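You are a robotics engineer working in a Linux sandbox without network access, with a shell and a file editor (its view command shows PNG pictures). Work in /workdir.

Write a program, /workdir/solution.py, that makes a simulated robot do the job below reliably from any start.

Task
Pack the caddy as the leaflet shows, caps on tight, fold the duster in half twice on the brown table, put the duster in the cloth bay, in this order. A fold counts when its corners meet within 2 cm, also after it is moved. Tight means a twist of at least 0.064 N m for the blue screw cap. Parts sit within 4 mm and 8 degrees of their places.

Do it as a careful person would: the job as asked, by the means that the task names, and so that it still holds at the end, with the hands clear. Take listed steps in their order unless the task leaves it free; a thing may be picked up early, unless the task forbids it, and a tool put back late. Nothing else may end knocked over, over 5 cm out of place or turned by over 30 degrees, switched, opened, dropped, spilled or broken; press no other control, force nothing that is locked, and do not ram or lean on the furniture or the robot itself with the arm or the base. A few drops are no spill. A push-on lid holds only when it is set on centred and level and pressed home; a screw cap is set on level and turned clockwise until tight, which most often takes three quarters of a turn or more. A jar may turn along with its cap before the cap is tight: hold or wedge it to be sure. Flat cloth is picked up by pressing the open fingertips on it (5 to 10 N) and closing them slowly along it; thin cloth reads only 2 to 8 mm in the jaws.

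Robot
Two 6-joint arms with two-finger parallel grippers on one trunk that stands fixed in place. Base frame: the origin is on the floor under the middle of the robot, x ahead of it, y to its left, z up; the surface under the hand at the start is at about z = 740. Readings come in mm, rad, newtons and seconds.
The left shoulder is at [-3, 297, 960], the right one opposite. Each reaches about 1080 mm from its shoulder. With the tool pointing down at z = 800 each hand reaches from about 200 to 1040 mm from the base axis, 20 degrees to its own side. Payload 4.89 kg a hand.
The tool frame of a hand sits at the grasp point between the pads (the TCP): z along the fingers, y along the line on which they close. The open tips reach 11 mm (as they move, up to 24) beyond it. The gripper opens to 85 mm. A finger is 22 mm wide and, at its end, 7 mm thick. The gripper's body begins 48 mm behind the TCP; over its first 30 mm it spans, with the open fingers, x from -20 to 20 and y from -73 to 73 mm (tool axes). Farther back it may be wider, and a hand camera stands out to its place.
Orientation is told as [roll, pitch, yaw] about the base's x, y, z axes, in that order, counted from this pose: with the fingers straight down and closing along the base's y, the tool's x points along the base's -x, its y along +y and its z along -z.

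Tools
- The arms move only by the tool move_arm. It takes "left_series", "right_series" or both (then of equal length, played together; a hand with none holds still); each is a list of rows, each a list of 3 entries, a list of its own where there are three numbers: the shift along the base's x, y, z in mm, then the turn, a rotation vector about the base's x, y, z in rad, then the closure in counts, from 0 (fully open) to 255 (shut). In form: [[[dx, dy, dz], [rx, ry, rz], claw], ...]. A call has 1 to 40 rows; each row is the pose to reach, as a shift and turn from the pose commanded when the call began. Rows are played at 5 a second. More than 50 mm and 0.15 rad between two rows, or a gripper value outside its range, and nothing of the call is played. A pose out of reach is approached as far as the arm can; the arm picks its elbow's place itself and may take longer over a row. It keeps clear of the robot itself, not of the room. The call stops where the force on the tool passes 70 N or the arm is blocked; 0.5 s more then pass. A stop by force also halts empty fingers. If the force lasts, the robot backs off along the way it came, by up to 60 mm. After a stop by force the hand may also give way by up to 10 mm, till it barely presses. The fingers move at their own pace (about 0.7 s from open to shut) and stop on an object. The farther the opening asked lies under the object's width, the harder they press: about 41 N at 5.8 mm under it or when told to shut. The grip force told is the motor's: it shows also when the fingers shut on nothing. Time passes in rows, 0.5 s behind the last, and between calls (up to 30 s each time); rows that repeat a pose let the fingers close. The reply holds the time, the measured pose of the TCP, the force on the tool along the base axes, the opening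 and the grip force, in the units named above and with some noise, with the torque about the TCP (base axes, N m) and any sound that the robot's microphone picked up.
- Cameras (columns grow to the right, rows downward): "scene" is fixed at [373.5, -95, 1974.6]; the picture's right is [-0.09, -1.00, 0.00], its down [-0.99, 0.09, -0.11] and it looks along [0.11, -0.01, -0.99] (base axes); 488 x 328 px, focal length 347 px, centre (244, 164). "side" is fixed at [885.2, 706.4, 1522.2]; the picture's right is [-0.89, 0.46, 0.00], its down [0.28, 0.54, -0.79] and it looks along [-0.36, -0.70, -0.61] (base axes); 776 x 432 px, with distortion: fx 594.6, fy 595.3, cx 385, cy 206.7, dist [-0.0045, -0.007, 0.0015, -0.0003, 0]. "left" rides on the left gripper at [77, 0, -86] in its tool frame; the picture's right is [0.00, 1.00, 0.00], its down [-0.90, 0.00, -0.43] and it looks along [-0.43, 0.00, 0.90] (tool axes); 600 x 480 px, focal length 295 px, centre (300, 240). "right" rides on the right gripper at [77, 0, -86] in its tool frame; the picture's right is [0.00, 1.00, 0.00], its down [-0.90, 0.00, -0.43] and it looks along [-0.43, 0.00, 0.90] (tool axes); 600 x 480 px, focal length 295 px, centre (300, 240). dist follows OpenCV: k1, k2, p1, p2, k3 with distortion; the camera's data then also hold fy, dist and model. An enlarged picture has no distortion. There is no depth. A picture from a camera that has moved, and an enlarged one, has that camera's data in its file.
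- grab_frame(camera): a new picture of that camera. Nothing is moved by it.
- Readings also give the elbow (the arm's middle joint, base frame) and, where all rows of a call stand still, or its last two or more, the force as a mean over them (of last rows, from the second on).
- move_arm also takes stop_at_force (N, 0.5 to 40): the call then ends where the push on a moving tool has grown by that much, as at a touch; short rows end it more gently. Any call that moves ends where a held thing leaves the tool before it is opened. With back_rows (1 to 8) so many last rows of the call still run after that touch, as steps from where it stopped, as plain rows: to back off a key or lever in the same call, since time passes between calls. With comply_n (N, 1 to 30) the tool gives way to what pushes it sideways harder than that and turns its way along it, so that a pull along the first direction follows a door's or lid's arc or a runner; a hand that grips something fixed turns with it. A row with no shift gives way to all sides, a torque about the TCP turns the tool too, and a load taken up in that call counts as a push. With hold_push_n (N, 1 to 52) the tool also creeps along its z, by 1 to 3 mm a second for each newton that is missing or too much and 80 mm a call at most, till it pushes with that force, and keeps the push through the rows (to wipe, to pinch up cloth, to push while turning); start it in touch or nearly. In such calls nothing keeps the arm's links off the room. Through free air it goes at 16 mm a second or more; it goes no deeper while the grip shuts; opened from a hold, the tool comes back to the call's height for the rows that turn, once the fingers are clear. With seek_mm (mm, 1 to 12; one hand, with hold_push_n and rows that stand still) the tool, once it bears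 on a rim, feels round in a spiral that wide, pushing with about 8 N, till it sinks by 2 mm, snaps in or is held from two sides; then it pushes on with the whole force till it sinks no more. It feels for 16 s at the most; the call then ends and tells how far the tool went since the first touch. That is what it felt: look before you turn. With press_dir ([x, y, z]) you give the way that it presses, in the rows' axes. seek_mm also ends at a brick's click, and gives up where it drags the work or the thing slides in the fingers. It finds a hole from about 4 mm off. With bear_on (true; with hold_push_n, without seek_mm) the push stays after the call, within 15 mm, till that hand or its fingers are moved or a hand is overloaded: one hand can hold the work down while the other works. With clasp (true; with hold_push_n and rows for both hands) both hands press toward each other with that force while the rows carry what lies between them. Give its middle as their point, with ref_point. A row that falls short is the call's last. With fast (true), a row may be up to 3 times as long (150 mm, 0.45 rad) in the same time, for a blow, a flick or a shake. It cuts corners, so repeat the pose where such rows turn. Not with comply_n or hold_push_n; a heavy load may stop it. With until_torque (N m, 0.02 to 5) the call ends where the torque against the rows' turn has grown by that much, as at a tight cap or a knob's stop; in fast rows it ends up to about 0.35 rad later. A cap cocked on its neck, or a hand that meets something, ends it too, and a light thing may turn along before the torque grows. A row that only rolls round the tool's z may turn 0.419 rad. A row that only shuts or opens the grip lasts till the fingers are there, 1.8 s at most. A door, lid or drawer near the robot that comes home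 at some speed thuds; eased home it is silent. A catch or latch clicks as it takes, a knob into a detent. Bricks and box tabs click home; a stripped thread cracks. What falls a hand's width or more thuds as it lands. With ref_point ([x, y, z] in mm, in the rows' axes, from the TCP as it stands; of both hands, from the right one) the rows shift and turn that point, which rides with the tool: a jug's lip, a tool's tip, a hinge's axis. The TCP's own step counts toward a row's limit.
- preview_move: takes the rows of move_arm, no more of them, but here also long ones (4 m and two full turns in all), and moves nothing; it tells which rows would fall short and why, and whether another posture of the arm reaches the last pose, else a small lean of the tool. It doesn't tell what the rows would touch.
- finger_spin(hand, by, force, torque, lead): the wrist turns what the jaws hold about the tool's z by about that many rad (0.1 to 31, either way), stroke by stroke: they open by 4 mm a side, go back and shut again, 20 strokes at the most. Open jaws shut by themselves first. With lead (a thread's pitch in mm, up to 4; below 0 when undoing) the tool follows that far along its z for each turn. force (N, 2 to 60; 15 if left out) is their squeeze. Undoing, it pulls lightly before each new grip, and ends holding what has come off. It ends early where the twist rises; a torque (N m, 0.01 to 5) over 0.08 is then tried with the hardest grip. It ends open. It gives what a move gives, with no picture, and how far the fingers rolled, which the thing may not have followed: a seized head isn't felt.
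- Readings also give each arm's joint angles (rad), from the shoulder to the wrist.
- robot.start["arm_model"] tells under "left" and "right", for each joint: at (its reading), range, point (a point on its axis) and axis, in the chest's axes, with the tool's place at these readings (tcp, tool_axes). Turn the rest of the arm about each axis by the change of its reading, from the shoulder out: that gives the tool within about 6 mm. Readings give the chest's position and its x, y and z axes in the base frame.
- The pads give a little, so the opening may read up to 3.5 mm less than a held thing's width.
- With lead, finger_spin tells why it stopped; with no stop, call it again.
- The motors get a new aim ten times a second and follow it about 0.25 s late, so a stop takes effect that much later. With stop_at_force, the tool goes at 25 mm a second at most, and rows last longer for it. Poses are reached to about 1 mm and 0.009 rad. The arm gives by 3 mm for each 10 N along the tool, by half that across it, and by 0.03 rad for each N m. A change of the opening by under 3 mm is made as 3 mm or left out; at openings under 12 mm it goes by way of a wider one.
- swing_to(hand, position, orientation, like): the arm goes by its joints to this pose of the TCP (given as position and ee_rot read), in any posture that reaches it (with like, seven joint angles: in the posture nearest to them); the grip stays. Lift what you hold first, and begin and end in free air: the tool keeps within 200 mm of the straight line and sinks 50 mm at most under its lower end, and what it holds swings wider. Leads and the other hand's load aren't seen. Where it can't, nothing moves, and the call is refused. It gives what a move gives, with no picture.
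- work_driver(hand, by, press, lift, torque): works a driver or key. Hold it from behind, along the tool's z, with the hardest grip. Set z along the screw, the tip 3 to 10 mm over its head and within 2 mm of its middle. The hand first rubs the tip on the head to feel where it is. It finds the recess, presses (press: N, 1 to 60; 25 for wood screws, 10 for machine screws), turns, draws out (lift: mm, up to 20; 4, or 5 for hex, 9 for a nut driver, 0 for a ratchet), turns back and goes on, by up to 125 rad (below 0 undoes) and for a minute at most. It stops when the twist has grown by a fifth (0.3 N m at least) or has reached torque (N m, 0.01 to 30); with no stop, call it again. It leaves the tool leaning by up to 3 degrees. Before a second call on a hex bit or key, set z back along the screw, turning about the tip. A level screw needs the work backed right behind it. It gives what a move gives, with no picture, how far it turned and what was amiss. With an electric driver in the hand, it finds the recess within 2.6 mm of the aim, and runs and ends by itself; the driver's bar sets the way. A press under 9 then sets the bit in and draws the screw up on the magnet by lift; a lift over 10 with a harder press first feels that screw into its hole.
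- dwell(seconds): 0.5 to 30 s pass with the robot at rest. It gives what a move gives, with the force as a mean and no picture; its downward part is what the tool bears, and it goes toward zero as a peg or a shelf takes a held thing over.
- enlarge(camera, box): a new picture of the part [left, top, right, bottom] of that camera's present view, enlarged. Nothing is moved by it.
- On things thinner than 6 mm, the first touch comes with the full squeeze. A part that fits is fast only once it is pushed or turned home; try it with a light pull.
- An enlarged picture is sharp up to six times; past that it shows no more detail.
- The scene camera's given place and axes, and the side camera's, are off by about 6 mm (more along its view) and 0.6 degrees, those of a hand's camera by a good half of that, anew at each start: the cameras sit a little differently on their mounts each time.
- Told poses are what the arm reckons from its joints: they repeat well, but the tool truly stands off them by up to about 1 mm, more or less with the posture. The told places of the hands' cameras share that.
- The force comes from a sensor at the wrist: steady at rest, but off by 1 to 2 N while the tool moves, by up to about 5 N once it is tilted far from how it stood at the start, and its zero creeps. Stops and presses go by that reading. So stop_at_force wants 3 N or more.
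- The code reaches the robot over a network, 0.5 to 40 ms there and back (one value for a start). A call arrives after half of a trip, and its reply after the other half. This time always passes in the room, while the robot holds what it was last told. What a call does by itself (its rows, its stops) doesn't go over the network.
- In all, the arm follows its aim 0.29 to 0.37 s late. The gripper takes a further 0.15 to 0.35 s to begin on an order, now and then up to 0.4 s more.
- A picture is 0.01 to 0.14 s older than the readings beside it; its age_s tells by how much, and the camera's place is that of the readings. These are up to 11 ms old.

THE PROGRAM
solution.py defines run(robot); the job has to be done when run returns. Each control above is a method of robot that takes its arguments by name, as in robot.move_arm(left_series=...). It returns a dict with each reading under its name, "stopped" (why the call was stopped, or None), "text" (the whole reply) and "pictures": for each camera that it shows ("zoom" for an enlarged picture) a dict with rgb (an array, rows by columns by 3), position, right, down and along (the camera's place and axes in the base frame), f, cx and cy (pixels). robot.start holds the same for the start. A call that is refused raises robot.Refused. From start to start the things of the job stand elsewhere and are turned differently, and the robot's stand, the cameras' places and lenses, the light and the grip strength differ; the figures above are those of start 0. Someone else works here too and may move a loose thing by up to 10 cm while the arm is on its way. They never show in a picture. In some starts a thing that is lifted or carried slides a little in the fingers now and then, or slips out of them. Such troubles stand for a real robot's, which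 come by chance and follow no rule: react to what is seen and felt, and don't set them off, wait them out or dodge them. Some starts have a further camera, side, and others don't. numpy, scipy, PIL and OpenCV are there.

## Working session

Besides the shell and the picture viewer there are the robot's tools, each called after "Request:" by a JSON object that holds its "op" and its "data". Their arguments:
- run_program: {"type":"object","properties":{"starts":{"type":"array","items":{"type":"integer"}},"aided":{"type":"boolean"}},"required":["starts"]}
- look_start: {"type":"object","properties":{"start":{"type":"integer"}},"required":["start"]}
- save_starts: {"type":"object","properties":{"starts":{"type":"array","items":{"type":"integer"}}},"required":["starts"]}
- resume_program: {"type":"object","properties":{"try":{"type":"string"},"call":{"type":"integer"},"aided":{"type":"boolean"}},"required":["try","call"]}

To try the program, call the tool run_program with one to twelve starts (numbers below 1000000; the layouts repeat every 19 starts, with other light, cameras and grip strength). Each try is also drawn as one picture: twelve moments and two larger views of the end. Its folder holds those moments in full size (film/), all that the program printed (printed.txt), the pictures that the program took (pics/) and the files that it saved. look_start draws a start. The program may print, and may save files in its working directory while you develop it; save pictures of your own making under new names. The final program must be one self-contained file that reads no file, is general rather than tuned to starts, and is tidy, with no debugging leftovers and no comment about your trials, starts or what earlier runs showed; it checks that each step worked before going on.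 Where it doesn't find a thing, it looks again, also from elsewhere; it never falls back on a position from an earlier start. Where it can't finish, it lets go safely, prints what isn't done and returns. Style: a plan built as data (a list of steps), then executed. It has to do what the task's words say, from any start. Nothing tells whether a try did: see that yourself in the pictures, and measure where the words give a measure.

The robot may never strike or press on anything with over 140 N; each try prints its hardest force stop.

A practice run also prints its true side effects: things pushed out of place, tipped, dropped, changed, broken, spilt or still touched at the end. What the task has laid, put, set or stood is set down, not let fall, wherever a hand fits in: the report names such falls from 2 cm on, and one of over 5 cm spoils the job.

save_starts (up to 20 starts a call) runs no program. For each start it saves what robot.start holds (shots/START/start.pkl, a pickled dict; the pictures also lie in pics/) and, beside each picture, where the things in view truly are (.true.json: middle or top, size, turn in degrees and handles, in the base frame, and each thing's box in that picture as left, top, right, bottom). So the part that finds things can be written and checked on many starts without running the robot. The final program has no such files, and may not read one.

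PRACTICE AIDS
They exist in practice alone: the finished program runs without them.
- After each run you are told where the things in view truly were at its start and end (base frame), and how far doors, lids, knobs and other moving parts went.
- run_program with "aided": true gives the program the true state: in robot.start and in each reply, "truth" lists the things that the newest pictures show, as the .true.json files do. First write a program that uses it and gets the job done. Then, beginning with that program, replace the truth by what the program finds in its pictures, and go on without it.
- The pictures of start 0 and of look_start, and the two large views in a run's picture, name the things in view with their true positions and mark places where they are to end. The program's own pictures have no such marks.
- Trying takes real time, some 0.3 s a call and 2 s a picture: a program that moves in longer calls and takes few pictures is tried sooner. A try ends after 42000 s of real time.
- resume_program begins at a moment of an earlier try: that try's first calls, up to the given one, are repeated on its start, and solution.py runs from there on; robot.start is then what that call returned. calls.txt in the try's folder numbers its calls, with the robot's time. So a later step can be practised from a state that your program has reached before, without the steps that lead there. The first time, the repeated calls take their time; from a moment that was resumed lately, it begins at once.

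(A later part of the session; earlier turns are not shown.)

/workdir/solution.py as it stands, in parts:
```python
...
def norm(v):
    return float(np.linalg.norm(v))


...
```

Request:
{"op": "run_program", "data": {"starts": [137,138,139,140,141,142,143,144,145,146,147,148]}}

```text
start 137: the program ran to its end; ended at 917 s after 373 calls; force stops 0; side effects: none; picture: runs/075_start137/film.png
truly, at the start (base frame, mm): dropper bottle middle [474.0, -166.0, 785.0], turned 12.0 degrees; red spray can middle [602.0, -267.0, 793.0], turned -123.0 degrees; dust blower middle [589.0, -367.0, 796.0], turned -97.0 degrees; polish jar middle [593.0, -483.0, 764.0], turned -112.0 degrees; swab tube middle [577.0, -556.0, 778.0], turned -37.0 degrees; soft dusting brush middle [494.0, -460.0, 759.0], turned 0.0 degrees; stiff flux brush middle [530.0, -460.0, 759.0], turned 0.0 degrees; blue screw cap middle [538.0, -230.0, 750.0], turned 104.0 degrees; red snap cap middle [593.0, -157.0, 755.0], turned -96.0 degrees; green push cap middle [526.0, -328.0, 748.0], turned -92.0 degrees; duster middle [669.0, 82.0, 741.0], its own corners [[504.0, 251.0, 742.0], [503.0, -73.0, 741.0], [826.0, -80.0, 741.0], [827.0, 243.0, 741.0]], 100% lying open; brown table top [794.0, -170.0, 740.0], turned -90.0 degrees; cloth bay top [759.0, -283.0, 746.0], turned -90.0 degrees; brush rest middle [513.0, -445.0, 749.0], turned -90.0 degrees; teal caddy middle [759.0, -360.0, 766.0], turned -90.0 degrees; label middle [702.0, 375.0, 815.0], turned -90.0 degrees
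truly, at the end (base frame, mm): dropper bottle middle [691.0, -428.0, 791.0], turned -37.0 degrees; red spray can middle [692.0, -501.0, 799.0], turned -122.0 degrees; dust blower middle [759.0, -428.0, 802.0], turned -97.0 degrees; polish jar middle [760.0, -501.0, 770.0], turned -112.0 degrees; swab tube middle [827.0, -499.0, 784.0], turned -44.0 degrees; soft dusting brush middle [829.0, -409.0, 816.0], turned -63.0 degrees; stiff flux brush middle [830.0, -452.0, 816.0], turned -15.0 degrees; blue screw cap middle [691.0, -428.0, 831.0], turned 52.0 degrees; red snap cap middle [692.0, -501.0, 844.0], turned -95.0 degrees; green push cap middle [827.0, -499.0, 820.0], turned -94.0 degrees; duster middle [755.0, -283.0, 751.0], its own corners [[839.0, -353.0, 750.0], [839.0, -350.0, 747.0], [840.0, -353.0, 749.0], [842.0, -348.0, 749.0]], 27% lying open; brown table top [794.0, -170.0, 740.0], turned -90.0 degrees; cloth bay top [759.0, -283.0, 746.0], turned -90.0 degrees; cleaning kit leaflet middle [1008.0, -326.0, 873.0], turned -85.0 degrees; teal caddy middle [759.0, -360.0, 766.0], turned -90.0 degrees; wire reel middle [554.0, 395.0, 750.0], turned -90.0 degrees
truly, parts that move: mailer right inner wall turns from 90 (shut) to 0 (open) degrees: 0 at the start, 0 to 0 on the way, 0 at the end; mailer right wall top turns from 90 (shut) to 0 (open) degrees: 0 at the start, 0 to 0 on the way, 0 at the end; mailer right front ear turns from 90 (shut) to 0 (open) degrees: -0 at the start, -0 to -0 on the way, -0 at the end
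Could not stand the blue brush in the left socket: the blue brush slipped out of the jaws.
Could not stand the blue brush in the left socket: the blue brush slipped out of the jaws.
The caddy is packed, and the duster lies folded in the cloth bay.

start 138: the program ran to its end; ended at 862 s after 360 calls; force stops 0; side effects: none; picture: runs/075_start138/film.png
truly, at the start (base frame, mm): dropper bottle middle [490.0, -253.0, 785.0], turned -91.0 degrees; red spray can middle [410.0, -316.0, 793.0], turned -112.0 degrees; dust blower middle [463.0, -393.0, 796.0], turned -94.0 degrees; polish jar middle [505.0, -501.0, 764.0], turned -76.0 degrees; swab tube middle [474.0, -586.0, 778.0], turned 179.0 degrees; soft dusting brush middle [390.0, -510.0, 759.0], turned -2.0 degrees; stiff flux brush middle [426.0, -512.0, 759.0], turned -2.0 degrees; blue screw cap middle [426.0, -248.0, 750.0], turned 37.0 degrees; red snap cap middle [378.0, -186.0, 755.0], turned -165.0 degrees; green push cap middle [385.0, -390.0, 748.0], turned -117.0 degrees; duster middle [568.0, 45.0, 741.0], its own corners [[392.0, 204.0, 742.0], [411.0, -119.0, 741.0], [733.0, -107.0, 741.0], [715.0, 215.0, 741.0]], 100% lying open; brown table top [694.0, -220.0, 740.0], turned -90.0 degrees; cloth bay top [659.0, -333.0, 746.0], turned -90.0 degrees; brush rest middle [410.0, -496.0, 749.0], turned -92.0 degrees; teal caddy middle [659.0, -410.0, 766.0], turned -90.0 degrees
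truly, at the end (base frame, mm): dropper bottle middle [590.0, -477.0, 791.0], turned -129.0 degrees; red spray can middle [591.0, -550.0, 799.0], turned -112.0 degrees; dust blower middle [659.0, -479.0, 802.0], turned -94.0 degrees; polish jar middle [659.0, -550.0, 770.0], turned -75.0 degrees; swab tube middle [728.0, -551.0, 784.0], turned 179.0 degrees; soft dusting brush middle [729.0, -459.0, 816.0], turned -86.0 degrees; stiff flux brush middle [730.0, -502.0, 816.0], turned -17.0 degrees; blue screw cap middle [590.0, -477.0, 831.0], turned 6.0 degrees; red snap cap middle [591.0, -550.0, 844.0], turned -164.0 degrees; green push cap middle [728.0, -551.0, 820.0], turned -115.0 degrees; duster middle [660.0, -334.0, 751.0], its own corners [[741.0, -407.0, 749.0], [739.0, -397.0, 748.0], [743.0, -400.0, 749.0], [731.0, -405.0, 750.0]], 27% lying open; brown table top [694.0, -220.0, 740.0], turned -90.0 degrees; cloth bay top [659.0, -333.0, 746.0], turned -90.0 degrees; cleaning kit leaflet middle [917.0, -297.0, 873.0], turned -91.0 degrees; teal caddy middle [659.0, -410.0, 766.0], turned -90.0 degrees; mailer right front ear middle [417.0, 539.0, 741.0], turned to -0.0 degrees (shut 90.0, open 0.0)
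truly, parts that move: mailer right front ear turns from 90 (shut) to 0 (open) degrees: -0 at the start, -0 to -0 on the way, -0 at the end; mailer right outer wall turns from 90 (shut) to 0 (open) degrees: -0 at the start, -0 to -0 on the way, -0 at the end; mailer right wall top turns from 90 (shut) to 0 (open) degrees: 0 at the start, 0 to 0 on the way, 0 at the end
The caddy is packed, and the duster lies folded in the cloth bay.

start 139: the program ran to its end; ended at 856 s after 346 calls; force stops 0; side effects: none; picture: runs/075_start139/film.png
truly, at the start (base frame, mm): dropper bottle middle [539.0, -272.0, 785.0], turned 81.0 degrees; red spray can middle [611.0, -269.0, 793.0], turned -98.0 degrees; dust blower middle [607.0, -384.0, 796.0], turned -81.0 degrees; polish jar middle [597.0, -489.0, 764.0], turned -102.0 degrees; swab tube middle [613.0, -566.0, 778.0], turned 48.0 degrees; soft dusting brush middle [501.0, -515.0, 759.0], turned -2.0 degrees; stiff flux brush middle [537.0, -516.0, 759.0], turned -2.0 degrees; blue screw cap middle [497.0, -115.0, 750.0], turned 8.0 degrees; red snap cap middle [472.0, -322.0, 755.0], turned 77.0 degrees; green push cap middle [516.0, -398.0, 748.0], turned -74.0 degrees; duster middle [704.0, -21.0, 741.0], its own corners [[520.0, 128.0, 742.0], [556.0, -194.0, 741.0], [877.0, -164.0, 741.0], [841.0, 157.0, 741.0]], 100% lying open; brown table top [794.0, -220.0, 740.0], turned -90.0 degrees; cloth bay top [759.0, -333.0, 746.0], turned -90.0 degrees; brush rest middle [520.0, -501.0, 749.0], turned -92.0 degrees; teal caddy middle [759.0, -410.0, 766.0], turned -90.0 degrees; label middle [702.0, 325.0, 815.0], turned -90.0 degrees
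truly, at the end (base frame, mm): dropper bottle middle [691.0, -479.0, 791.0], turned 60.0 degrees; red spray can middle [692.0, -551.0, 799.0], turned -97.0 degrees; dust blower middle [760.0, -477.0, 802.0], turned -82.0 degrees; polish jar middle [759.0, -550.0, 770.0], turned -101.0 degrees; swab tube middle [828.0, -550.0, 784.0], turned 49.0 degrees; soft dusting brush middle [829.0, -459.0, 816.0], turned -58.0 degrees; stiff flux brush middle [830.0, -503.0, 816.0], turned -5.0 degrees; blue screw cap middle [691.0, -479.0, 831.0], turned -12.0 degrees; red snap cap middle [692.0, -551.0, 844.0], turned 67.0 degrees; green push cap middle [828.0, -550.0, 820.0], turned -84.0 degrees; duster middle [753.0, -329.0, 751.0], its own corners [[839.0, -395.0, 751.0], [835.0, -397.0, 747.0], [837.0, -402.0, 749.0], [838.0, -392.0, 750.0]], 26% lying open; brown table top [794.0, -220.0, 740.0], turned -90.0 degrees; cloth bay top [759.0, -333.0, 746.0], turned -90.0 degrees; cleaning kit leaflet middle [999.0, -337.0, 873.0], turned -95.0 degrees; teal caddy middle [759.0, -410.0, 766.0], turned -90.0 degrees; mailer right front ear middle [517.0, 539.0, 741.0], turned to -0.0 degrees (shut 90.0, open 0.0)
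truly, parts that move: mailer right front ear turns from 90 (shut) to 0 (open) degrees: -0 at the start, -0 to -0 on the way, -0 at the end; mailer front wall turns from 90 (shut) to 0 (open) degrees: 0 at the start, 0 to 0 on the way, 0 at the end; mailer right outer wall turns from 90 (shut) to 0 (open) degrees: -0 at the start, -0 to -0 on the way, -0 at the end
The caddy is packed, and the duster lies folded in the cloth bay.

start 140: the program ran to its end; ended at 823 s after 343 calls; force stops 0; side effects: none; picture: runs/075_start140/film.png
truly, at the start (base frame, mm): dropper bottle middle [461.0, -157.0, 785.0], turned -103.0 degrees; red spray can middle [311.0, -93.0, 793.0], turned 116.0 degrees; dust blower middle [427.0, -336.0, 796.0], turned -159.0 degrees; polish jar middle [452.0, -419.0, 764.0], turned -75.0 degrees; swab tube middle [486.0, -579.0, 778.0], turned 178.0 degrees; soft dusting brush middle [340.0, -473.0, 759.0], turned -8.0 degrees; stiff flux brush middle [376.0, -478.0, 759.0], turned -8.0 degrees; blue screw cap middle [468.0, -216.0, 750.0], turned -124.0 degrees; red snap cap middle [345.0, -271.0, 755.0], turned 174.0 degrees; green push cap middle [337.0, -332.0, 748.0], turned 151.0 degrees; duster middle [533.0, 80.0, 741.0], its own corners [[368.0, 249.0, 742.0], [367.0, -74.0, 741.0], [690.0, -82.0, 741.0], [691.0, 241.0, 741.0]], 100% lying open; brown table top [644.0, -170.0, 740.0], turned -90.0 degrees; cloth bay top [609.0, -283.0, 746.0], turned -90.0 degrees; brush rest middle [361.0, -461.0, 749.0], turned -98.0 degrees; teal caddy middle [609.0, -360.0, 766.0], turned -90.0 degrees
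truly, at the end (base frame, mm): dropper bottle middle [542.0, -428.0, 791.0], turned -116.0 degrees; red spray can middle [542.0, -501.0, 799.0], turned 116.0 degrees; dust blower middle [609.0, -428.0, 802.0], turned -159.0 degrees; polish jar middle [609.0, -500.0, 770.0], turned -74.0 degrees; swab tube middle [677.0, -500.0, 784.0], turned 179.0 degrees; soft dusting brush middle [679.0, -409.0, 816.0], turned -82.0 degrees; stiff flux brush middle [680.0, -452.0, 816.0], turned -6.0 degrees; blue screw cap middle [542.0, -428.0, 831.0], turned -137.0 degrees; red snap cap middle [542.0, -501.0, 844.0], turned 174.0 degrees; green push cap middle [677.0, -500.0, 820.0], turned 154.0 degrees; duster middle [616.0, -282.0, 751.0], its own corners [[697.0, -358.0, 748.0], [687.0, -350.0, 747.0], [693.0, -353.0, 748.0], [683.0, -356.0, 750.0]], 26% lying open; brown table top [644.0, -170.0, 740.0], turned -90.0 degrees; cloth bay top [609.0, -283.0, 746.0], turned -90.0 degrees; cleaning kit leaflet middle [830.0, -310.0, 873.0], turned -89.0 degrees; teal caddy middle [609.0, -360.0, 766.0], turned -90.0 degrees; label middle [552.0, 375.0, 815.0], turned -90.0 degrees
truly, parts that move: mailer right inner wall turns from 90 (shut) to 0 (open) degrees: 0 at the start, 0 to 0 on the way, 0 at the end; mailer right wall top turns from 90 (shut) to 0 (open) degrees: 0 at the start, 0 to 0 on the way, 0 at the end
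The caddy is packed, and the duster lies folded in the cloth bay.

start 141: the program ran to its end; ended at 935 s after 345 calls; force stops 0; side effects: none; picture: runs/075_start141/film.png
truly, at the start (base frame, mm): dropper bottle middle [544.0, -241.0, 785.0], turned -72.0 degrees; red spray can middle [598.0, -317.0, 793.0], turned -85.0 degrees; dust blower middle [602.0, -410.0, 796.0], turned -79.0 degrees; polish jar middle [599.0, -491.0, 764.0], turned -86.0 degrees; swab tube middle [632.0, -625.0, 778.0], turned -82.0 degrees; soft dusting brush middle [499.0, -513.0, 759.0], turned -7.0 degrees; stiff flux brush middle [535.0, -517.0, 759.0], turned -7.0 degrees; blue screw cap middle [460.0, -410.0, 750.0], turned 179.0 degrees; red snap cap middle [518.0, -316.0, 755.0], turned -173.0 degrees; green push cap middle [515.0, -403.0, 748.0], turned -163.0 degrees; duster middle [718.0, -24.0, 741.0], its own corners [[538.0, 130.0, 742.0], [565.0, -192.0, 741.0], [887.0, -172.0, 741.0], [861.0, 150.0, 741.0]], 100% lying open; brown table top [794.0, -220.0, 740.0], turned -90.0 degrees; cloth bay top [759.0, -333.0, 746.0], turned -90.0 degrees; brush rest middle [519.0, -500.0, 749.0], turned -97.0 degrees; label middle [702.0, 325.0, 815.0], turned -90.0 degrees; wire reel middle [554.0, 345.0, 750.0], turned -90.0 degrees
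truly, at the end (base frame, mm): dropper bottle middle [691.0, -477.0, 791.0], turned -86.0 degrees; red spray can middle [691.0, -551.0, 799.0], turned -85.0 degrees; dust blower middle [759.0, -478.0, 802.0], turned -69.0 degrees; polish jar middle [759.0, -550.0, 770.0], turned -76.0 degrees; swab tube middle [827.0, -550.0, 784.0], turned -83.0 degrees; soft dusting brush middle [829.0, -459.0, 816.0], turned -89.0 degrees; stiff flux brush middle [828.0, -502.0, 816.0], turned -8.0 degrees; blue screw cap middle [691.0, -477.0, 831.0], turned 166.0 degrees; red snap cap middle [691.0, -551.0, 844.0], turned 177.0 degrees; green push cap middle [827.0, -550.0, 820.0], turned -173.0 degrees; duster middle [755.0, -332.0, 751.0], its own corners [[841.0, -401.0, 750.0], [840.0, -394.0, 747.0], [840.0, -402.0, 748.0], [842.0, -395.0, 749.0]], 26% lying open; brown table top [794.0, -220.0, 740.0], turned -90.0 degrees; cloth bay top [759.0, -333.0, 746.0], turned -90.0 degrees; cleaning kit leaflet middle [1020.0, -330.0, 873.0], turned -93.0 degrees; teal caddy middle [759.0, -410.0, 766.0], turned -90.0 degrees; mailer right front ear middle [517.0, 539.0, 741.0], turned to -0.0 degrees (shut 90.0, open 0.0)
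truly, parts that move: mailer right front ear turns from 90 (shut) to 0 (open) degrees: -0 at the start, -0 to -0 on the way, -0 at the end; mailer front wall turns from 90 (shut) to 0 (open) degrees: 0 at the start, 0 to 0 on the way, 0 at the end; mailer right inner wall turns from 90 (shut) to 0 (open) degrees: 0 at the start, 0 to 0 on the way, 0 at the end; mailer right outer wall turns from 90 (shut) to 0 (open) degrees: -0 at the start, -0 to -0 on the way, -0 at the end
The caddy is packed, and the duster lies folded in the cloth bay.

start 142: the program ran to its end; ended at 1001 s after 415 calls; force stops 0; side effects: none; picture: runs/075_start142/film.png
truly, at the start (base frame, mm): dropper bottle middle [526.0, -212.0, 785.0], turned 101.0 degrees; red spray can middle [600.0, -306.0, 793.0], turned -70.0 degrees; dust blower middle [604.0, -468.0, 796.0], turned -93.0 degrees; polish jar middle [599.0, -553.0, 764.0], turned -98.0 degrees; swab tube middle [502.0, -616.0, 778.0], turned 142.0 degrees; soft dusting brush middle [486.0, -494.0, 759.0], turned 4.0 degrees; stiff flux brush middle [522.0, -492.0, 759.0], turned 4.0 degrees; blue screw cap middle [605.0, -238.0, 750.0], turned 103.0 degrees; red snap cap middle [521.0, -309.0, 755.0], turned -9.0 degrees; green push cap middle [643.0, -632.0, 748.0], turned -140.0 degrees; duster middle [713.0, 30.0, 741.0], its own corners [[529.0, 179.0, 742.0], [564.0, -142.0, 741.0], [886.0, -113.0, 741.0], [851.0, 208.0, 741.0]], 100% lying open; brown table top [794.0, -220.0, 740.0], turned -90.0 degrees; cloth bay top [759.0, -333.0, 746.0], turned -90.0 degrees; brush rest middle [504.0, -478.0, 749.0], turned -86.0 degrees; teal caddy middle [759.0, -410.0, 766.0], turned -90.0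 degrees; label middle [702.0, 325.0, 815.0], turned -90.0 degrees
truly, at the end (base frame, mm): dropper bottle middle [691.0, -478.0, 791.0], turned 69.0 degrees; red spray can middle [691.0, -550.0, 799.0], turned -71.0 degrees; dust blower middle [759.0, -477.0, 802.0], turned -89.0 degrees; polish jar middle [760.0, -550.0, 770.0], turned -98.0 degrees; swab tube middle [827.0, -550.0, 784.0], turned 143.0 degrees; soft dusting brush middle [829.0, -458.0, 816.0], turned -55.0 degrees; stiff flux brush middle [829.0, -502.0, 816.0], turned 27.0 degrees; blue screw cap middle [691.0, -478.0, 831.0], turned 60.0 degrees; red snap cap middle [691.0, -550.0, 844.0], turned -4.0 degrees; green push cap middle [827.0, -550.0, 820.0], turned -136.0 degrees; duster middle [755.0, -333.0, 751.0], its own corners [[836.0, -408.0, 749.0], [843.0, -398.0, 747.0], [843.0, -401.0, 750.0], [838.0, -392.0, 751.0]], 26% lying open; brown table top [794.0, -220.0, 740.0], turned -90.0 degrees; cloth bay top [759.0, -333.0, 746.0], turned -90.0 degrees; cleaning kit leaflet middle [1012.0, -320.0, 873.0], turned -86.0 degrees; teal caddy middle [759.0, -410.0, 766.0], turned -90.0 degrees; mailer right front ear middle [517.0, 539.0, 741.0], turned to -0.0 degrees (shut 90.0, open 0.0)
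truly, parts that move: mailer right front ear turns from 90 (shut) to 0 (open) degrees: -0 at the start, -0 to -0 on the way, -0 at the end; mailer front wall turns from 90 (shut) to 0 (open) degrees: 0 at the start, 0 to 0 on the way, 0 at the end; mailer right outer wall turns from 90 (shut) to 0 (open) degrees: -0 at the start, -0 to -0 on the way, -0 at the end
Could not stand the black brush in the right socket: the black brush slipped out of the jaws.
Could not stand the black brush in the right socket: the black brush slipped out of the jaws.
The caddy is packed, and the duster lies folded in the cloth bay.

start 143: the program ran to its end; ended at 847 s after 350 calls; force stops 0; side effects: none; picture: runs/075_start143/film.png
truly, at the start (base frame, mm): dropper bottle middle [426.0, -310.0, 785.0], turned -79.0 degrees; red spray can middle [434.0, -378.0, 793.0], turned -79.0 degrees; dust blower middle [431.0, -478.0, 796.0], turned -79.0 degrees; polish jar middle [352.0, -247.0, 764.0], turned 94.0 degrees; swab tube middle [491.0, -689.0, 778.0], turned -55.0 degrees; soft dusting brush middle [352.0, -608.0, 759.0], turned -13.0 degrees; stiff flux brush middle [387.0, -616.0, 759.0], turned -13.0 degrees; blue screw cap middle [494.0, -236.0, 750.0], turned 42.0 degrees; red snap cap middle [349.0, -320.0, 755.0], turned -10.0 degrees; green push cap middle [335.0, -394.0, 748.0], turned -100.0 degrees; duster middle [554.0, -30.0, 741.0], its own corners [[378.0, 128.0, 742.0], [397.0, -195.0, 741.0], [720.0, -182.0, 741.0], [700.0, 141.0, 741.0]], 100% lying open; brown table top [644.0, -270.0, 740.0], turned -90.0 degrees; cloth bay top [609.0, -383.0, 746.0], turned -90.0 degrees; brush rest middle [374.0, -597.0, 749.0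], turned -103.0 degrees; teal caddy middle [609.0, -460.0, 766.0], turned -90.0 degrees; label middle [552.0, 275.0, 815.0], turned -90.0 degrees
truly, at the end (base frame, mm): dropper bottle middle [540.0, -528.0, 791.0], turned -106.0 degrees; red spray can middle [542.0, -601.0, 799.0], turned -78.0 degrees; dust blower middle [609.0, -528.0, 802.0], turned -79.0 degrees; polish jar middle [609.0, -600.0, 770.0], turned 94.0 degrees; swab tube middle [678.0, -601.0, 784.0], turned -56.0 degrees; soft dusting brush middle [679.0, -509.0, 816.0], turned -59.0 degrees; stiff flux brush middle [679.0, -552.0, 816.0], turned -17.0 degrees; blue screw cap middle [540.0, -528.0, 831.0], turned 15.0 degrees; red snap cap middle [542.0, -601.0, 844.0], turned -7.0 degrees; green push cap middle [678.0, -601.0, 820.0], turned -100.0 degrees; duster middle [611.0, -378.0, 751.0], its own corners [[695.0, -449.0, 751.0], [692.0, -434.0, 747.0], [696.0, -442.0, 748.0], [699.0, -449.0, 748.0]], 27% lying open; brown table top [644.0, -270.0, 740.0], turned -90.0 degrees; cloth bay top [609.0, -383.0, 746.0], turned -90.0 degrees; cleaning kit leaflet middle [841.0, -428.0, 873.0], turned -88.0 degrees; teal caddy middle [609.0, -460.0, 766.0], turned -90.0 degrees; mailer right outer wall middle [456.0, 480.0, 741.0], turned to -0.0 degrees (shut 90.0, open 0.0)
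truly, parts that move: mailer right outer wall turns from 90 (shut) to 0 (open) degrees: -0 at the start, -0 to -0 on the way, -0 at the end; mailer right front ear turns from 90 (shut) to 0 (open) degrees: -0 at the start, -0 to -0 on the way, -0 at the end; mailer right wall top turns from 90 (shut) to 0 (open) degrees: 0 at the start, 0 to 0 on the way, 0 at the end
The caddy is packed, and the duster lies folded in the cloth bay.

start 144: the program ran to its end; ended at 887 s after 361 calls; force stops 0; side effects: none; picture: runs/075_start144/film.png
truly, at the start (base frame, mm): dropper bottle middle [607.0, -140.0, 786.0], turned -97.0 degrees; red spray can middle [601.0, -273.0, 793.0], turned -72.0 degrees; dust blower middle [600.0, -360.0, 796.0], turned -121.0 degrees; polish jar middle [591.0, -500.0, 764.0], turned -82.0 degrees; swab tube middle [503.0, -554.0, 778.0], turned 36.0 degrees; soft dusting brush middle [483.0, -430.0, 759.0], turned 7.0 degrees; stiff flux brush middle [518.0, -426.0, 759.0], turned 7.0 degrees; blue screw cap middle [482.0, -205.0, 750.0], turned -178.0 degrees; red snap cap middle [519.0, -278.0, 755.0], turned -76.0 degrees; green push cap middle [706.0, -575.0, 748.0], turned 83.0 degrees; duster middle [686.0, 29.0, 741.0], its own corners [[517.0, 193.0, 741.0], [527.0, -129.0, 741.0], [847.0, -128.0, 741.0], [838.0, 195.0, 741.0]], 100% lying open; brown table top [794.0, -170.0, 740.0], turned -90.0 degrees; cloth bay top [759.0, -283.0, 746.0], turned -90.0 degrees; brush rest middle [499.0, -413.0, 749.0], turned -83.0 degrees; teal caddy middle [759.0, -360.0, 766.0], turned -90.0 degrees; label middle [702.0, 375.0, 815.0], turned -90.0 degrees
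truly, at the end (base frame, mm): dropper bottle middle [692.0, -428.0, 791.0], turned -131.0 degrees; red spray can middle [691.0, -500.0, 799.0], turned -72.0 degrees; dust blower middle [759.0, -428.0, 802.0], turned -112.0 degrees; polish jar middle [759.0, -500.0, 770.0], turned -82.0 degrees; swab tube middle [828.0, -500.0, 784.0], turned 35.0 degrees; soft dusting brush middle [830.0, -409.0, 816.0], turned -74.0 degrees; stiff flux brush middle [829.0, -452.0, 816.0], turned -6.0 degrees; blue screw cap middle [692.0, -428.0, 831.0], turned 146.0 degrees; red snap cap middle [691.0, -500.0, 844.0], turned -75.0 degrees; green push cap middle [828.0, -500.0, 820.0], turned 83.0 degrees; duster middle [754.0, -283.0, 751.0], its own corners [[840.0, -355.0, 749.0], [834.0, -350.0, 747.0], [837.0, -353.0, 748.0], [840.0, -348.0, 749.0]], 26% lying open; brown table top [794.0, -170.0, 740.0], turned -90.0 degrees; cloth bay top [759.0, -283.0, 746.0], turned -90.0 degrees; cleaning kit leaflet middle [984.0, -318.0, 873.0], turned -92.0 degrees; teal caddy middle [759.0, -360.0, 766.0], turned -90.0 degrees; mailer right front ear middle [517.0, 589.0, 741.0], turned to -0.0 degrees (shut 90.0, open 0.0)
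truly, parts that move: mailer right front ear turns from 90 (shut) to 0 (open) degrees: -0 at the start, -0 to -0 on the way, -0 at the end; mailer right inner wall turns from 90 (shut) to 0 (open) degrees: 0 at the start, 0 to 0 on the way, 0 at the end
The caddy is packed, and the duster lies folded in the cloth bay.

start 145: the program ran to its end; ended at 855 s after 347 calls; force stops 0; side effects: none; picture: runs/075_start145/film.png
truly, at the start (base frame, mm): dropper bottle middle [580.0, -298.0, 785.0], turned -116.0 degrees; red spray can middle [547.0, -406.0, 793.0], turned -128.0 degrees; dust blower middle [590.0, -515.0, 796.0], turned -100.0 degrees; polish jar middle [600.0, -629.0, 764.0], turned 131.0 degrees; swab tube middle [560.0, -739.0, 778.0], turned 141.0 degrees; soft dusting brush middle [481.0, -615.0, 759.0], turned 6.0 degrees; stiff flux brush middle [517.0, -612.0, 759.0], turned 6.0 degrees; blue screw cap middle [519.0, -305.0, 750.0], turned -83.0 degrees; red snap cap middle [492.0, -727.0, 755.0], turned -5.0 degrees; green push cap middle [498.0, -472.0, 748.0], turned -100.0 degrees; duster middle [683.0, -79.0, 741.0], its own corners [[513.0, 85.0, 742.0], [521.0, -238.0, 741.0], [844.0, -237.0, 741.0], [837.0, 86.0, 741.0]], 100% lying open; brown table top [794.0, -320.0, 740.0], turned -90.0 degrees; cloth bay top [759.0, -433.0, 746.0], turned -90.0 degrees; label middle [702.0, 225.0, 815.0], turned -90.0 degrees; wire reel middle [554.0, 245.0, 750.0], turned -90.0 degrees; label feeder middle [745.0, 225.0, 777.0], turned -90.0 degrees
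truly, at the end (base frame, mm): dropper bottle middle [692.0, -577.0, 791.0], turned -131.0 degrees; red spray can middle [690.0, -650.0, 799.0], turned -128.0 degrees; dust blower middle [759.0, -579.0, 802.0], turned -100.0 degrees; polish jar middle [759.0, -650.0, 770.0], turned 131.0 degrees; swab tube middle [827.0, -649.0, 784.0], turned 140.0 degrees; soft dusting brush middle [829.0, -559.0, 816.0], turned -67.0 degrees; stiff flux brush middle [829.0, -602.0, 816.0], turned -15.0 degrees; blue screw cap middle [692.0, -577.0, 831.0], turned -91.0 degrees; red snap cap middle [690.0, -650.0, 844.0], turned -4.0 degrees; green push cap middle [827.0, -649.0, 820.0], turned -113.0 degrees; duster middle [756.0, -429.0, 751.0], its own corners [[836.0, -501.0, 751.0], [839.0, -500.0, 747.0], [842.0, -503.0, 748.0], [837.0, -497.0, 750.0]], 27% lying open; brown table top [794.0, -320.0, 740.0], turned -90.0 degrees; cloth bay top [759.0, -433.0, 746.0], turned -90.0 degrees; cleaning kit leaflet middle [982.0, -462.0, 873.0], turned -88.0 degrees; teal caddy middle [759.0, -510.0, 766.0], turned -90.0 degrees; mailer front wall middle [516.0, 560.0, 741.0], turned to 0.0 degrees (shut 90.0, open 0.0)
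truly, parts that move: mailer front wall turns from 90 (shut) to 0 (open) degrees: 0 at the start, 0 to 0 on the way, 0 at the end; mailer right outer wall turns from 90 (shut) to 0 (open) degrees: -0 at the start, -0 to -0 on the way, -0 at the end; mailer right front ear turns from 90 (shut) to 0 (open) degrees: -0 at the start, -0 to -0 on the way, -0 at the end; mailer left front ear turns from 90 (shut) to 0 (open) degrees: -0 at the start, -0 to -0 on the way, -0 at the end
Could not stand the black brush in the right socket: the black brush slipped out of the jaws.
The caddy is packed, and the duster lies folded in the cloth bay.

start 146: the program ran to its end; ended at 892 s after 360 calls; force stops 0; side effects: none; picture: runs/075_start146/film.png
truly, at the start (base frame, mm): dropper bottle middle [565.0, -187.0, 785.0], turned -88.0 degrees; red spray can middle [542.0, -266.0, 793.0], turned -173.0 degrees; dust blower middle [551.0, -347.0, 796.0], turned -88.0 degrees; polish jar middle [548.0, -441.0, 764.0], turned 179.0 degrees; swab tube middle [564.0, -539.0, 778.0], turned -58.0 degrees; soft dusting brush middle [439.0, -449.0, 759.0], turned 10.0 degrees; stiff flux brush middle [474.0, -443.0, 759.0], turned 10.0 degrees; blue screw cap middle [447.0, -64.0, 750.0], turned -178.0 degrees; red snap cap middle [457.0, -243.0, 755.0], turned 103.0 degrees; green push cap middle [444.0, -320.0, 748.0], turned 74.0 degrees; duster middle [641.0, 62.0, 741.0], its own corners [[468.0, 224.0, 742.0], [481.0, -99.0, 741.0], [803.0, -93.0, 741.0], [791.0, 230.0, 741.0]], 100% lying open; brown table top [744.0, -170.0, 740.0], turned -90.0 degrees; cloth bay top [709.0, -283.0, 746.0], turned -90.0 degrees; brush rest middle [454.0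, -431.0, 749.0], turned -80.0 degrees; teal caddy middle [709.0, -360.0, 766.0], turned -90.0 degrees; label middle [652.0, 375.0, 815.0], turned -90.0 degrees
truly, at the end (base frame, mm): dropper bottle middle [642.0, -429.0, 791.0], turned -129.0 degrees; red spray can middle [641.0, -500.0, 799.0], turned -172.0 degrees; dust blower middle [709.0, -429.0, 802.0], turned -77.0 degrees; polish jar middle [709.0, -500.0, 770.0], turned 180.0 degrees; swab tube middle [777.0, -499.0, 784.0], turned -57.0 degrees; soft dusting brush middle [779.0, -409.0, 816.0], turned -107.0 degrees; stiff flux brush middle [779.0, -453.0, 816.0], turned -8.0 degrees; blue screw cap middle [642.0, -429.0, 831.0], turned 143.0 degrees; red snap cap middle [641.0, -500.0, 844.0], turned 102.0 degrees; green push cap middle [777.0, -499.0, 820.0], turned 75.0 degrees; duster middle [706.0, -285.0, 751.0], its own corners [[792.0, -359.0, 751.0], [786.0, -354.0, 747.0], [789.0, -354.0, 749.0], [789.0, -351.0, 750.0]], 26% lying open; brown table top [744.0, -170.0, 740.0], turned -90.0 degrees; cloth bay top [709.0, -283.0, 746.0], turned -90.0 degrees; cleaning kit leaflet middle [936.0, -275.0, 873.0], turned -91.0 degrees; teal caddy middle [709.0, -360.0, 766.0], turned -90.0 degrees; mailer right front ear middle [467.0, 589.0, 741.0], turned to -0.0 degrees (shut 90.0, open 0.0)
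truly, parts that move: mailer right front ear turns from 90 (shut) to 0 (open) degrees: -0 at the start, -0 to -0 on the way, -0 at the end; mailer right inner wall turns from 90 (shut) to 0 (open) degrees: 0 at the start, 0 to 0 on the way, 0 at the end
The caddy is packed, and the duster lies folded in the cloth bay.

start 147: the program ran to its end; ended at 843 s after 341 calls; force stops 0; side effects: none; picture: runs/075_start147/film.png
truly, at the start (base frame, mm): dropper bottle middle [550.0, -209.0, 785.0], turned -4.0 degrees; red spray can middle [476.0, -188.0, 793.0], turned 39.0 degrees; dust blower middle [545.0, -346.0, 796.0], turned -104.0 degrees; polish jar middle [540.0, -460.0, 764.0], turned -78.0 degrees; swab tube middle [531.0, -547.0, 778.0], turned 34.0 degrees; soft dusting brush middle [442.0, -460.0, 759.0], turned -1.0 degrees; stiff flux brush middle [478.0, -461.0, 759.0], turned -1.0 degrees; blue screw cap middle [432.0, -92.0, 750.0], turned 159.0 degrees; red snap cap middle [461.0, -320.0, 755.0], turned -169.0 degrees; green push cap middle [538.0, -273.0, 748.0], turned 119.0 degrees; duster middle [642.0, 82.0, 741.0], its own corners [[473.0, 247.0, 742.0], [479.0, -76.0, 741.0], [802.0, -76.0, 741.0], [796.0, 247.0, 741.0]], 100% lying open; brown table top [744.0, -170.0, 740.0], turned -90.0 degrees; cloth bay top [709.0, -283.0, 746.0], turned -90.0 degrees; brush rest middle [461.0, -446.0, 749.0], turned -91.0 degrees; label middle [652.0, 375.0, 815.0], turned -90.0 degrees; teal caddy middle [709.0, -360.0, 766.0], turned -90.0 degrees
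truly, at the end (base frame, mm): dropper bottle middle [642.0, -428.0, 791.0], turned -16.0 degrees; red spray can middle [642.0, -500.0, 799.0], turned 39.0 degrees; dust blower middle [709.0, -428.0, 802.0], turned -104.0 degrees; polish jar middle [709.0, -500.0, 770.0], turned -78.0 degrees; swab tube middle [777.0, -500.0, 784.0], turned 32.0 degrees; soft dusting brush middle [779.0, -408.0, 816.0], turned -57.0 degrees; stiff flux brush middle [779.0, -452.0, 816.0], turned 22.0 degrees; blue screw cap middle [642.0, -428.0, 831.0], turned 148.0 degrees; red snap cap middle [642.0, -500.0, 844.0], turned -170.0 degrees; green push cap middle [777.0, -500.0, 820.0], turned 118.0 degrees; duster middle [707.0, -283.0, 751.0], its own corners [[788.0, -358.0, 750.0], [789.0, -352.0, 747.0], [790.0, -354.0, 749.0], [789.0, -351.0, 750.0]], 26% lying open; brown table top [744.0, -170.0, 740.0], turned -90.0 degrees; cloth bay top [709.0, -283.0, 746.0], turned -90.0 degrees; cleaning kit leaflet middle [948.0, -380.0, 873.0], turned -90.0 degrees; teal caddy middle [709.0, -360.0, 766.0], turned -90.0 degrees; wire reel middle [504.0, 395.0, 750.0], turned -90.0 degrees
truly, parts that move: mailer right inner wall turns from 90 (shut) to 0 (open) degrees: 0 at the start, 0 to 0 on the way, 0 at the end; mailer right front ear turns from 90 (shut) to 0 (open) degrees: -0 at the start, -0 to -0 on the way, -0 at the end; mailer right wall top turns from 90 (shut) to 0 (open) degrees: 0 at the start, 0 to 0 on the way, 0 at the end
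The caddy is packed, and the duster lies folded in the cloth bay.

start 148: the program ran to its end; ended at 837 s after 337 calls; force stops 0; side effects: none; picture: runs/075_start148/film.png
truly, at the start (base frame, mm): dropper bottle middle [549.0, -211.0, 785.0], turned 15.0 degrees; red spray can middle [580.0, -301.0, 793.0], turned -64.0 degrees; dust blower middle [594.0, -404.0, 796.0], turned -101.0 degrees; polish jar middle [604.0, -514.0, 764.0], turned -72.0 degrees; swab tube middle [602.0, -611.0, 778.0], turned 83.0 degrees; soft dusting brush middle [490.0, -557.0, 759.0], turned -9.0 degrees; stiff flux brush middle [526.0, -563.0, 759.0], turned -9.0 degrees; blue screw cap middle [714.0, -183.0, 750.0], turned 180.0 degrees; red snap cap middle [490.0, -292.0, 755.0], turned -47.0 degrees; green push cap middle [469.0, -431.0, 748.0], turned -63.0 degrees; duster middle [656.0, 27.0, 741.0], its own corners [[495.0, 200.0, 742.0], [486.0, -123.0, 741.0], [809.0, -139.0, 741.0], [818.0, 184.0, 741.0]], 100% lying open; brown table top [794.0, -220.0, 740.0], turned -90.0 degrees; cloth bay top [759.0, -333.0, 746.0], turned -90.0 degrees; brush rest middle [511.0, -546.0, 749.0], turned -99.0 degrees; label middle [702.0, 325.0, 815.0], turned -90.0 degrees; teal caddy middle [759.0, -410.0, 766.0], turned -90.0 degrees
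truly, at the end (base frame, mm): dropper bottle middle [692.0, -478.0, 791.0], turned 14.0 degrees; red spray can middle [692.0, -551.0, 799.0], turned -64.0 degrees; dust blower middle [758.0, -478.0, 802.0], turned -101.0 degrees; polish jar middle [759.0, -550.0, 770.0], turned -72.0 degrees; swab tube middle [828.0, -550.0, 784.0], turned 83.0 degrees; soft dusting brush middle [829.0, -459.0, 816.0], turned -53.0 degrees; stiff flux brush middle [830.0, -502.0, 816.0], turned -4.0 degrees; blue screw cap middle [692.0, -478.0, 831.0], turned 180.0 degrees; red snap cap middle [692.0, -551.0, 844.0], turned -56.0 degrees; green push cap middle [828.0, -550.0, 820.0], turned -71.0 degrees; duster middle [758.0, -334.0, 751.0], its own corners [[841.0, -407.0, 750.0], [840.0, -400.0, 747.0], [840.0, -407.0, 748.0], [842.0, -401.0, 750.0]], 26% lying open; brown table top [794.0, -220.0, 740.0], turned -90.0 degrees; cloth bay top [759.0, -333.0, 746.0], turned -90.0 degrees; cleaning kit leaflet middle [1014.0, -361.0, 873.0], turned -85.0 degrees; teal caddy middle [759.0, -410.0, 766.0], turned -90.0 degrees; mailer right front ear middle [517.0, 539.0, 741.0], turned to -0.0 degrees (shut 90.0, open 0.0)
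truly, parts that move: mailer right front ear turns from 90 (shut) to 0 (open) degrees: -0 at the start, -0 to -0 on the way, -0 at the end; mailer right outer wall turns from 90 (shut) to 0 (open) degrees: -0 at the start, -0 to -0 on the way, -0 at the end; mailer right inner wall turns from 90 (shut) to 0 (open) degrees: 0 at the start, 0 to 0 on the way, 0 at the end; mailer front wall turns from 90 (shut) to 0 (open) degrees: 0 at the start, 0 to 0 on the way, 0 at the end
The caddy is packed, and the duster lies folded in the cloth bay.
```

```bash
cd /workdir && cat > /tmp/chk.py <<'E'
import numpy as np, itertools
R={
137:((759,-360),[[839,-353,750],[839,-350,747],[840,-353,749],[842,-348,749]],[(691,-428),(692,-501),(759,-428),(760,-501),(827,-499),(829,-409),(830,-452)]),
138:((659,-410),[[741,-407,749],[739,-397,748],[743,-400,749],[731,-405,750]],[(590,-477),(591,-550),(659,-479),(659,-550),(728,-551),(729,-459),(730,-502)]),
139:((759,-410),[[839,-395,751],[835,-397,747],[837,-402,749],[838,-392,750]],[(691,-479),(692,-551),(760,-477),(759,-550),(828,-550),(829,-459),(830,-503)]),
140:((609,-360),[[697,-358,748],[687,-350,747],[693,-353,748],[683,-356,750]],[(542,-428),(542,-501),(609,-428),(609,-500),(677,-500),(679,-409),(680,-452)]),
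141:((759,-410),[[841,-401,750],[840,-394,747],[840,-402,748],[842,-395,749]],[(691,-477),(691,-551),(759,-478),(759,-550),(827,-550),(829,-459),(828,-502)]),
142:((759,-410),[[836,-408,749],[843,-398,747],[843,-401,750],[838,-392,751]],[(691,-478),(691,-550),(759,-477),(760,-550),(827,-550),(829,-458),(829,-502)]),
143:((609,-460),[[695,-449,751],[692,-434,747],[696,-442,748],[699,-449,748]],[(540,-528),(542,-601),(609,-528),(609,-600),(678,-601),(679,-509),(679,-552)]),
144:((759,-360),[[840,-355,749],[834,-350,747],[837,-353,748],[840,-348,749]],[(692,-428),(691,-500),(759,-428),(759,-500),(828,-500),(830,-409),(829,-452)]),
145:((759,-510),[[836,-501,751],[839,-500,747],[842,-503,748],[837,-497,750]],[(692,-577),(690,-650),(759,-579),(759,-650),(827,-649),(829,-559),(829,-602)]),
146:((709,-360),[[792,-359,751],[786,-354,747],[789,-354,749],[789,-351,750]],[(642,-429),(641,-500),(709,-429),(709,-500),(777,-499),(779,-409),(779,-453)]),
147:((709,-360),[[788,-358,750],[789,-352,747],[790,-354,749],[789,-351,750]],[(642,-428),(642,-500),(709,-428),(709,-500),(777,-500),(779,-408),(779,-452)]),
148:((759,-410),[[841,-407,750],[840,-400,747],[840,-407,748],[842,-401,750]],[(692,-478),(692,-551),(758,-478),(759,-550),(828,-550),(829,-459),(830,-502)]),
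}
off=np.array([(-68,-68),(-68,-140),(0,-68),(0,-140),(68,-140),(70,-48),(70,-92)])
for s,(c,k,p) in R.items():
    k=np.array(k,float)
    d=max(np.linalg.norm(a-b) for a,b in itertools.combinations(k,2))
    e=np.linalg.norm(np.array(p)-np.array(c)-off,axis=1).max()
    print(s,'corners %.1f'%d,'worst part %.1f'%e)
E
python /tmp/chk.py; cmp solution.py dev/clean_075.py && echo same; ls runs/075_start137; for s in 137 142 145; do echo == $s; cat runs/075_start$s/printed.txt; done; grep -n -i "spin" runs/075_start1*/calls.txt | cut -c1-260 | head -50
```

```text
137 corners 5.9 worst part 1.4
138 corners 13.0 worst part 1.4
139 corners 10.1 worst part 1.4
140 corners 14.3 worst part 1.4
141 corners 8.1 worst part 1.0
142 corners 16.2 worst part 1.0
143 corners 16.6 worst part 1.4
144 corners 8.1 worst part 1.4
145 corners 8.1 worst part 1.4
146 corners 8.8 worst part 1.4
147 corners 7.1 worst part 1.0
148 corners 7.7 worst part 1.4
same
calls.txt
film
film.png
pics
printed.txt
solution.py
== 137
Could not stand the blue brush in the left socket: the blue brush slipped out of the jaws.
Could not stand the blue brush in the left socket: the blue brush slipped out of the jaws.
The caddy is packed, and the duster lies folded in the cloth bay.
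== 142
Could not stand the black brush in the right socket: the black brush slipped out of the jaws.
Could not stand the black brush in the right socket: the black brush slipped out of the jaws.
The caddy is packed, and the duster lies folded in the cloth bay.
== 145
Could not stand the black brush in the right socket: the black brush slipped out of the jaws.
The caddy is packed, and the duster lies folded in the cloth bay.
```

View /workdir/runs/075_start142/film.png

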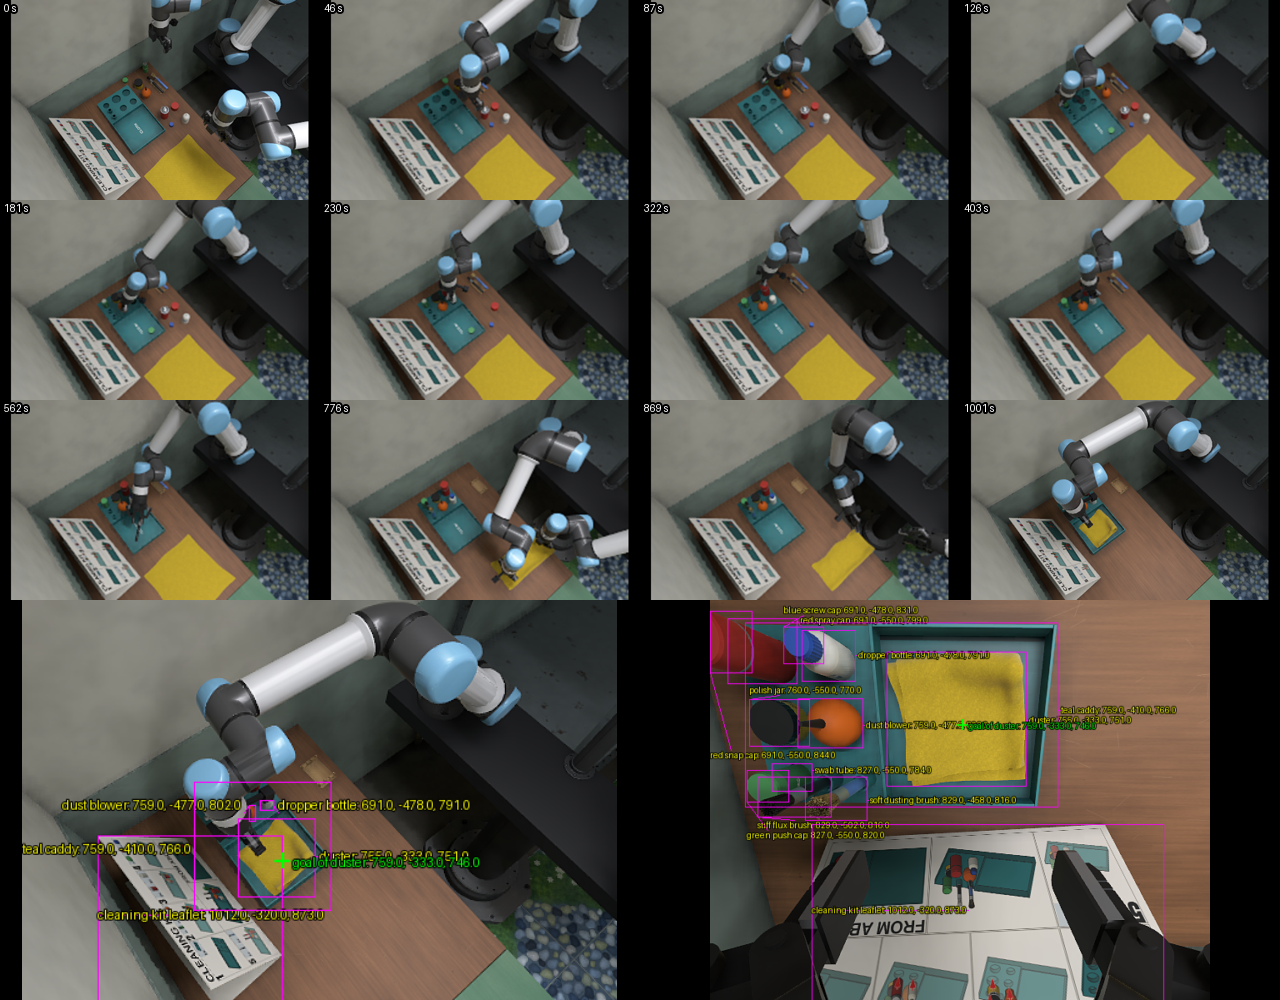

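```bash
cd /workdir && head -5 runs/075_start137/calls.txt | cut -c1-300; echo ...; grep -n -i "torque\|twist" runs/075_start13[7-9]/calls.txt runs/075_start14[0-8]/calls.txt | cut -c1-260 | head -70; echo; grep -n -i "left the tool\|thud\|crack" runs/075_start1*/calls.txt | cut -c1-260; echo; grep -n "TIGHT\|until_torque\|def screw\|def tighten\|def twist" solution.py
```

```text
1 4.3 s move_arm
2 8.4 s move_arm
3 8.4 s enlarge
4 17.4 s move_arm
5 19.2 s move_arm
...


1140:TIGHT = 0.064         # N m at which the screw cap counts as tight
1572:    def twist_cap(self, poses, torque):
1580:        return "torque" in (hand.follow(poses, hold_push_n=push, until_torque=torque) or "")
1582:    def tighten(self, goal):
1583:        """Turn on slowly, as far as the bottle's own hold allows. Tells whether the twist is well over TIGHT then."""
1585:        for torque in (3 * TIGHT, 1.5 * TIGHT):
1591:    def screw_cap(self, name, onto, height):
1603:                tight = self.twist_cap(self.stroke(goal.p, -1), 1.2 * TIGHT) and self.tighten(goal)
```

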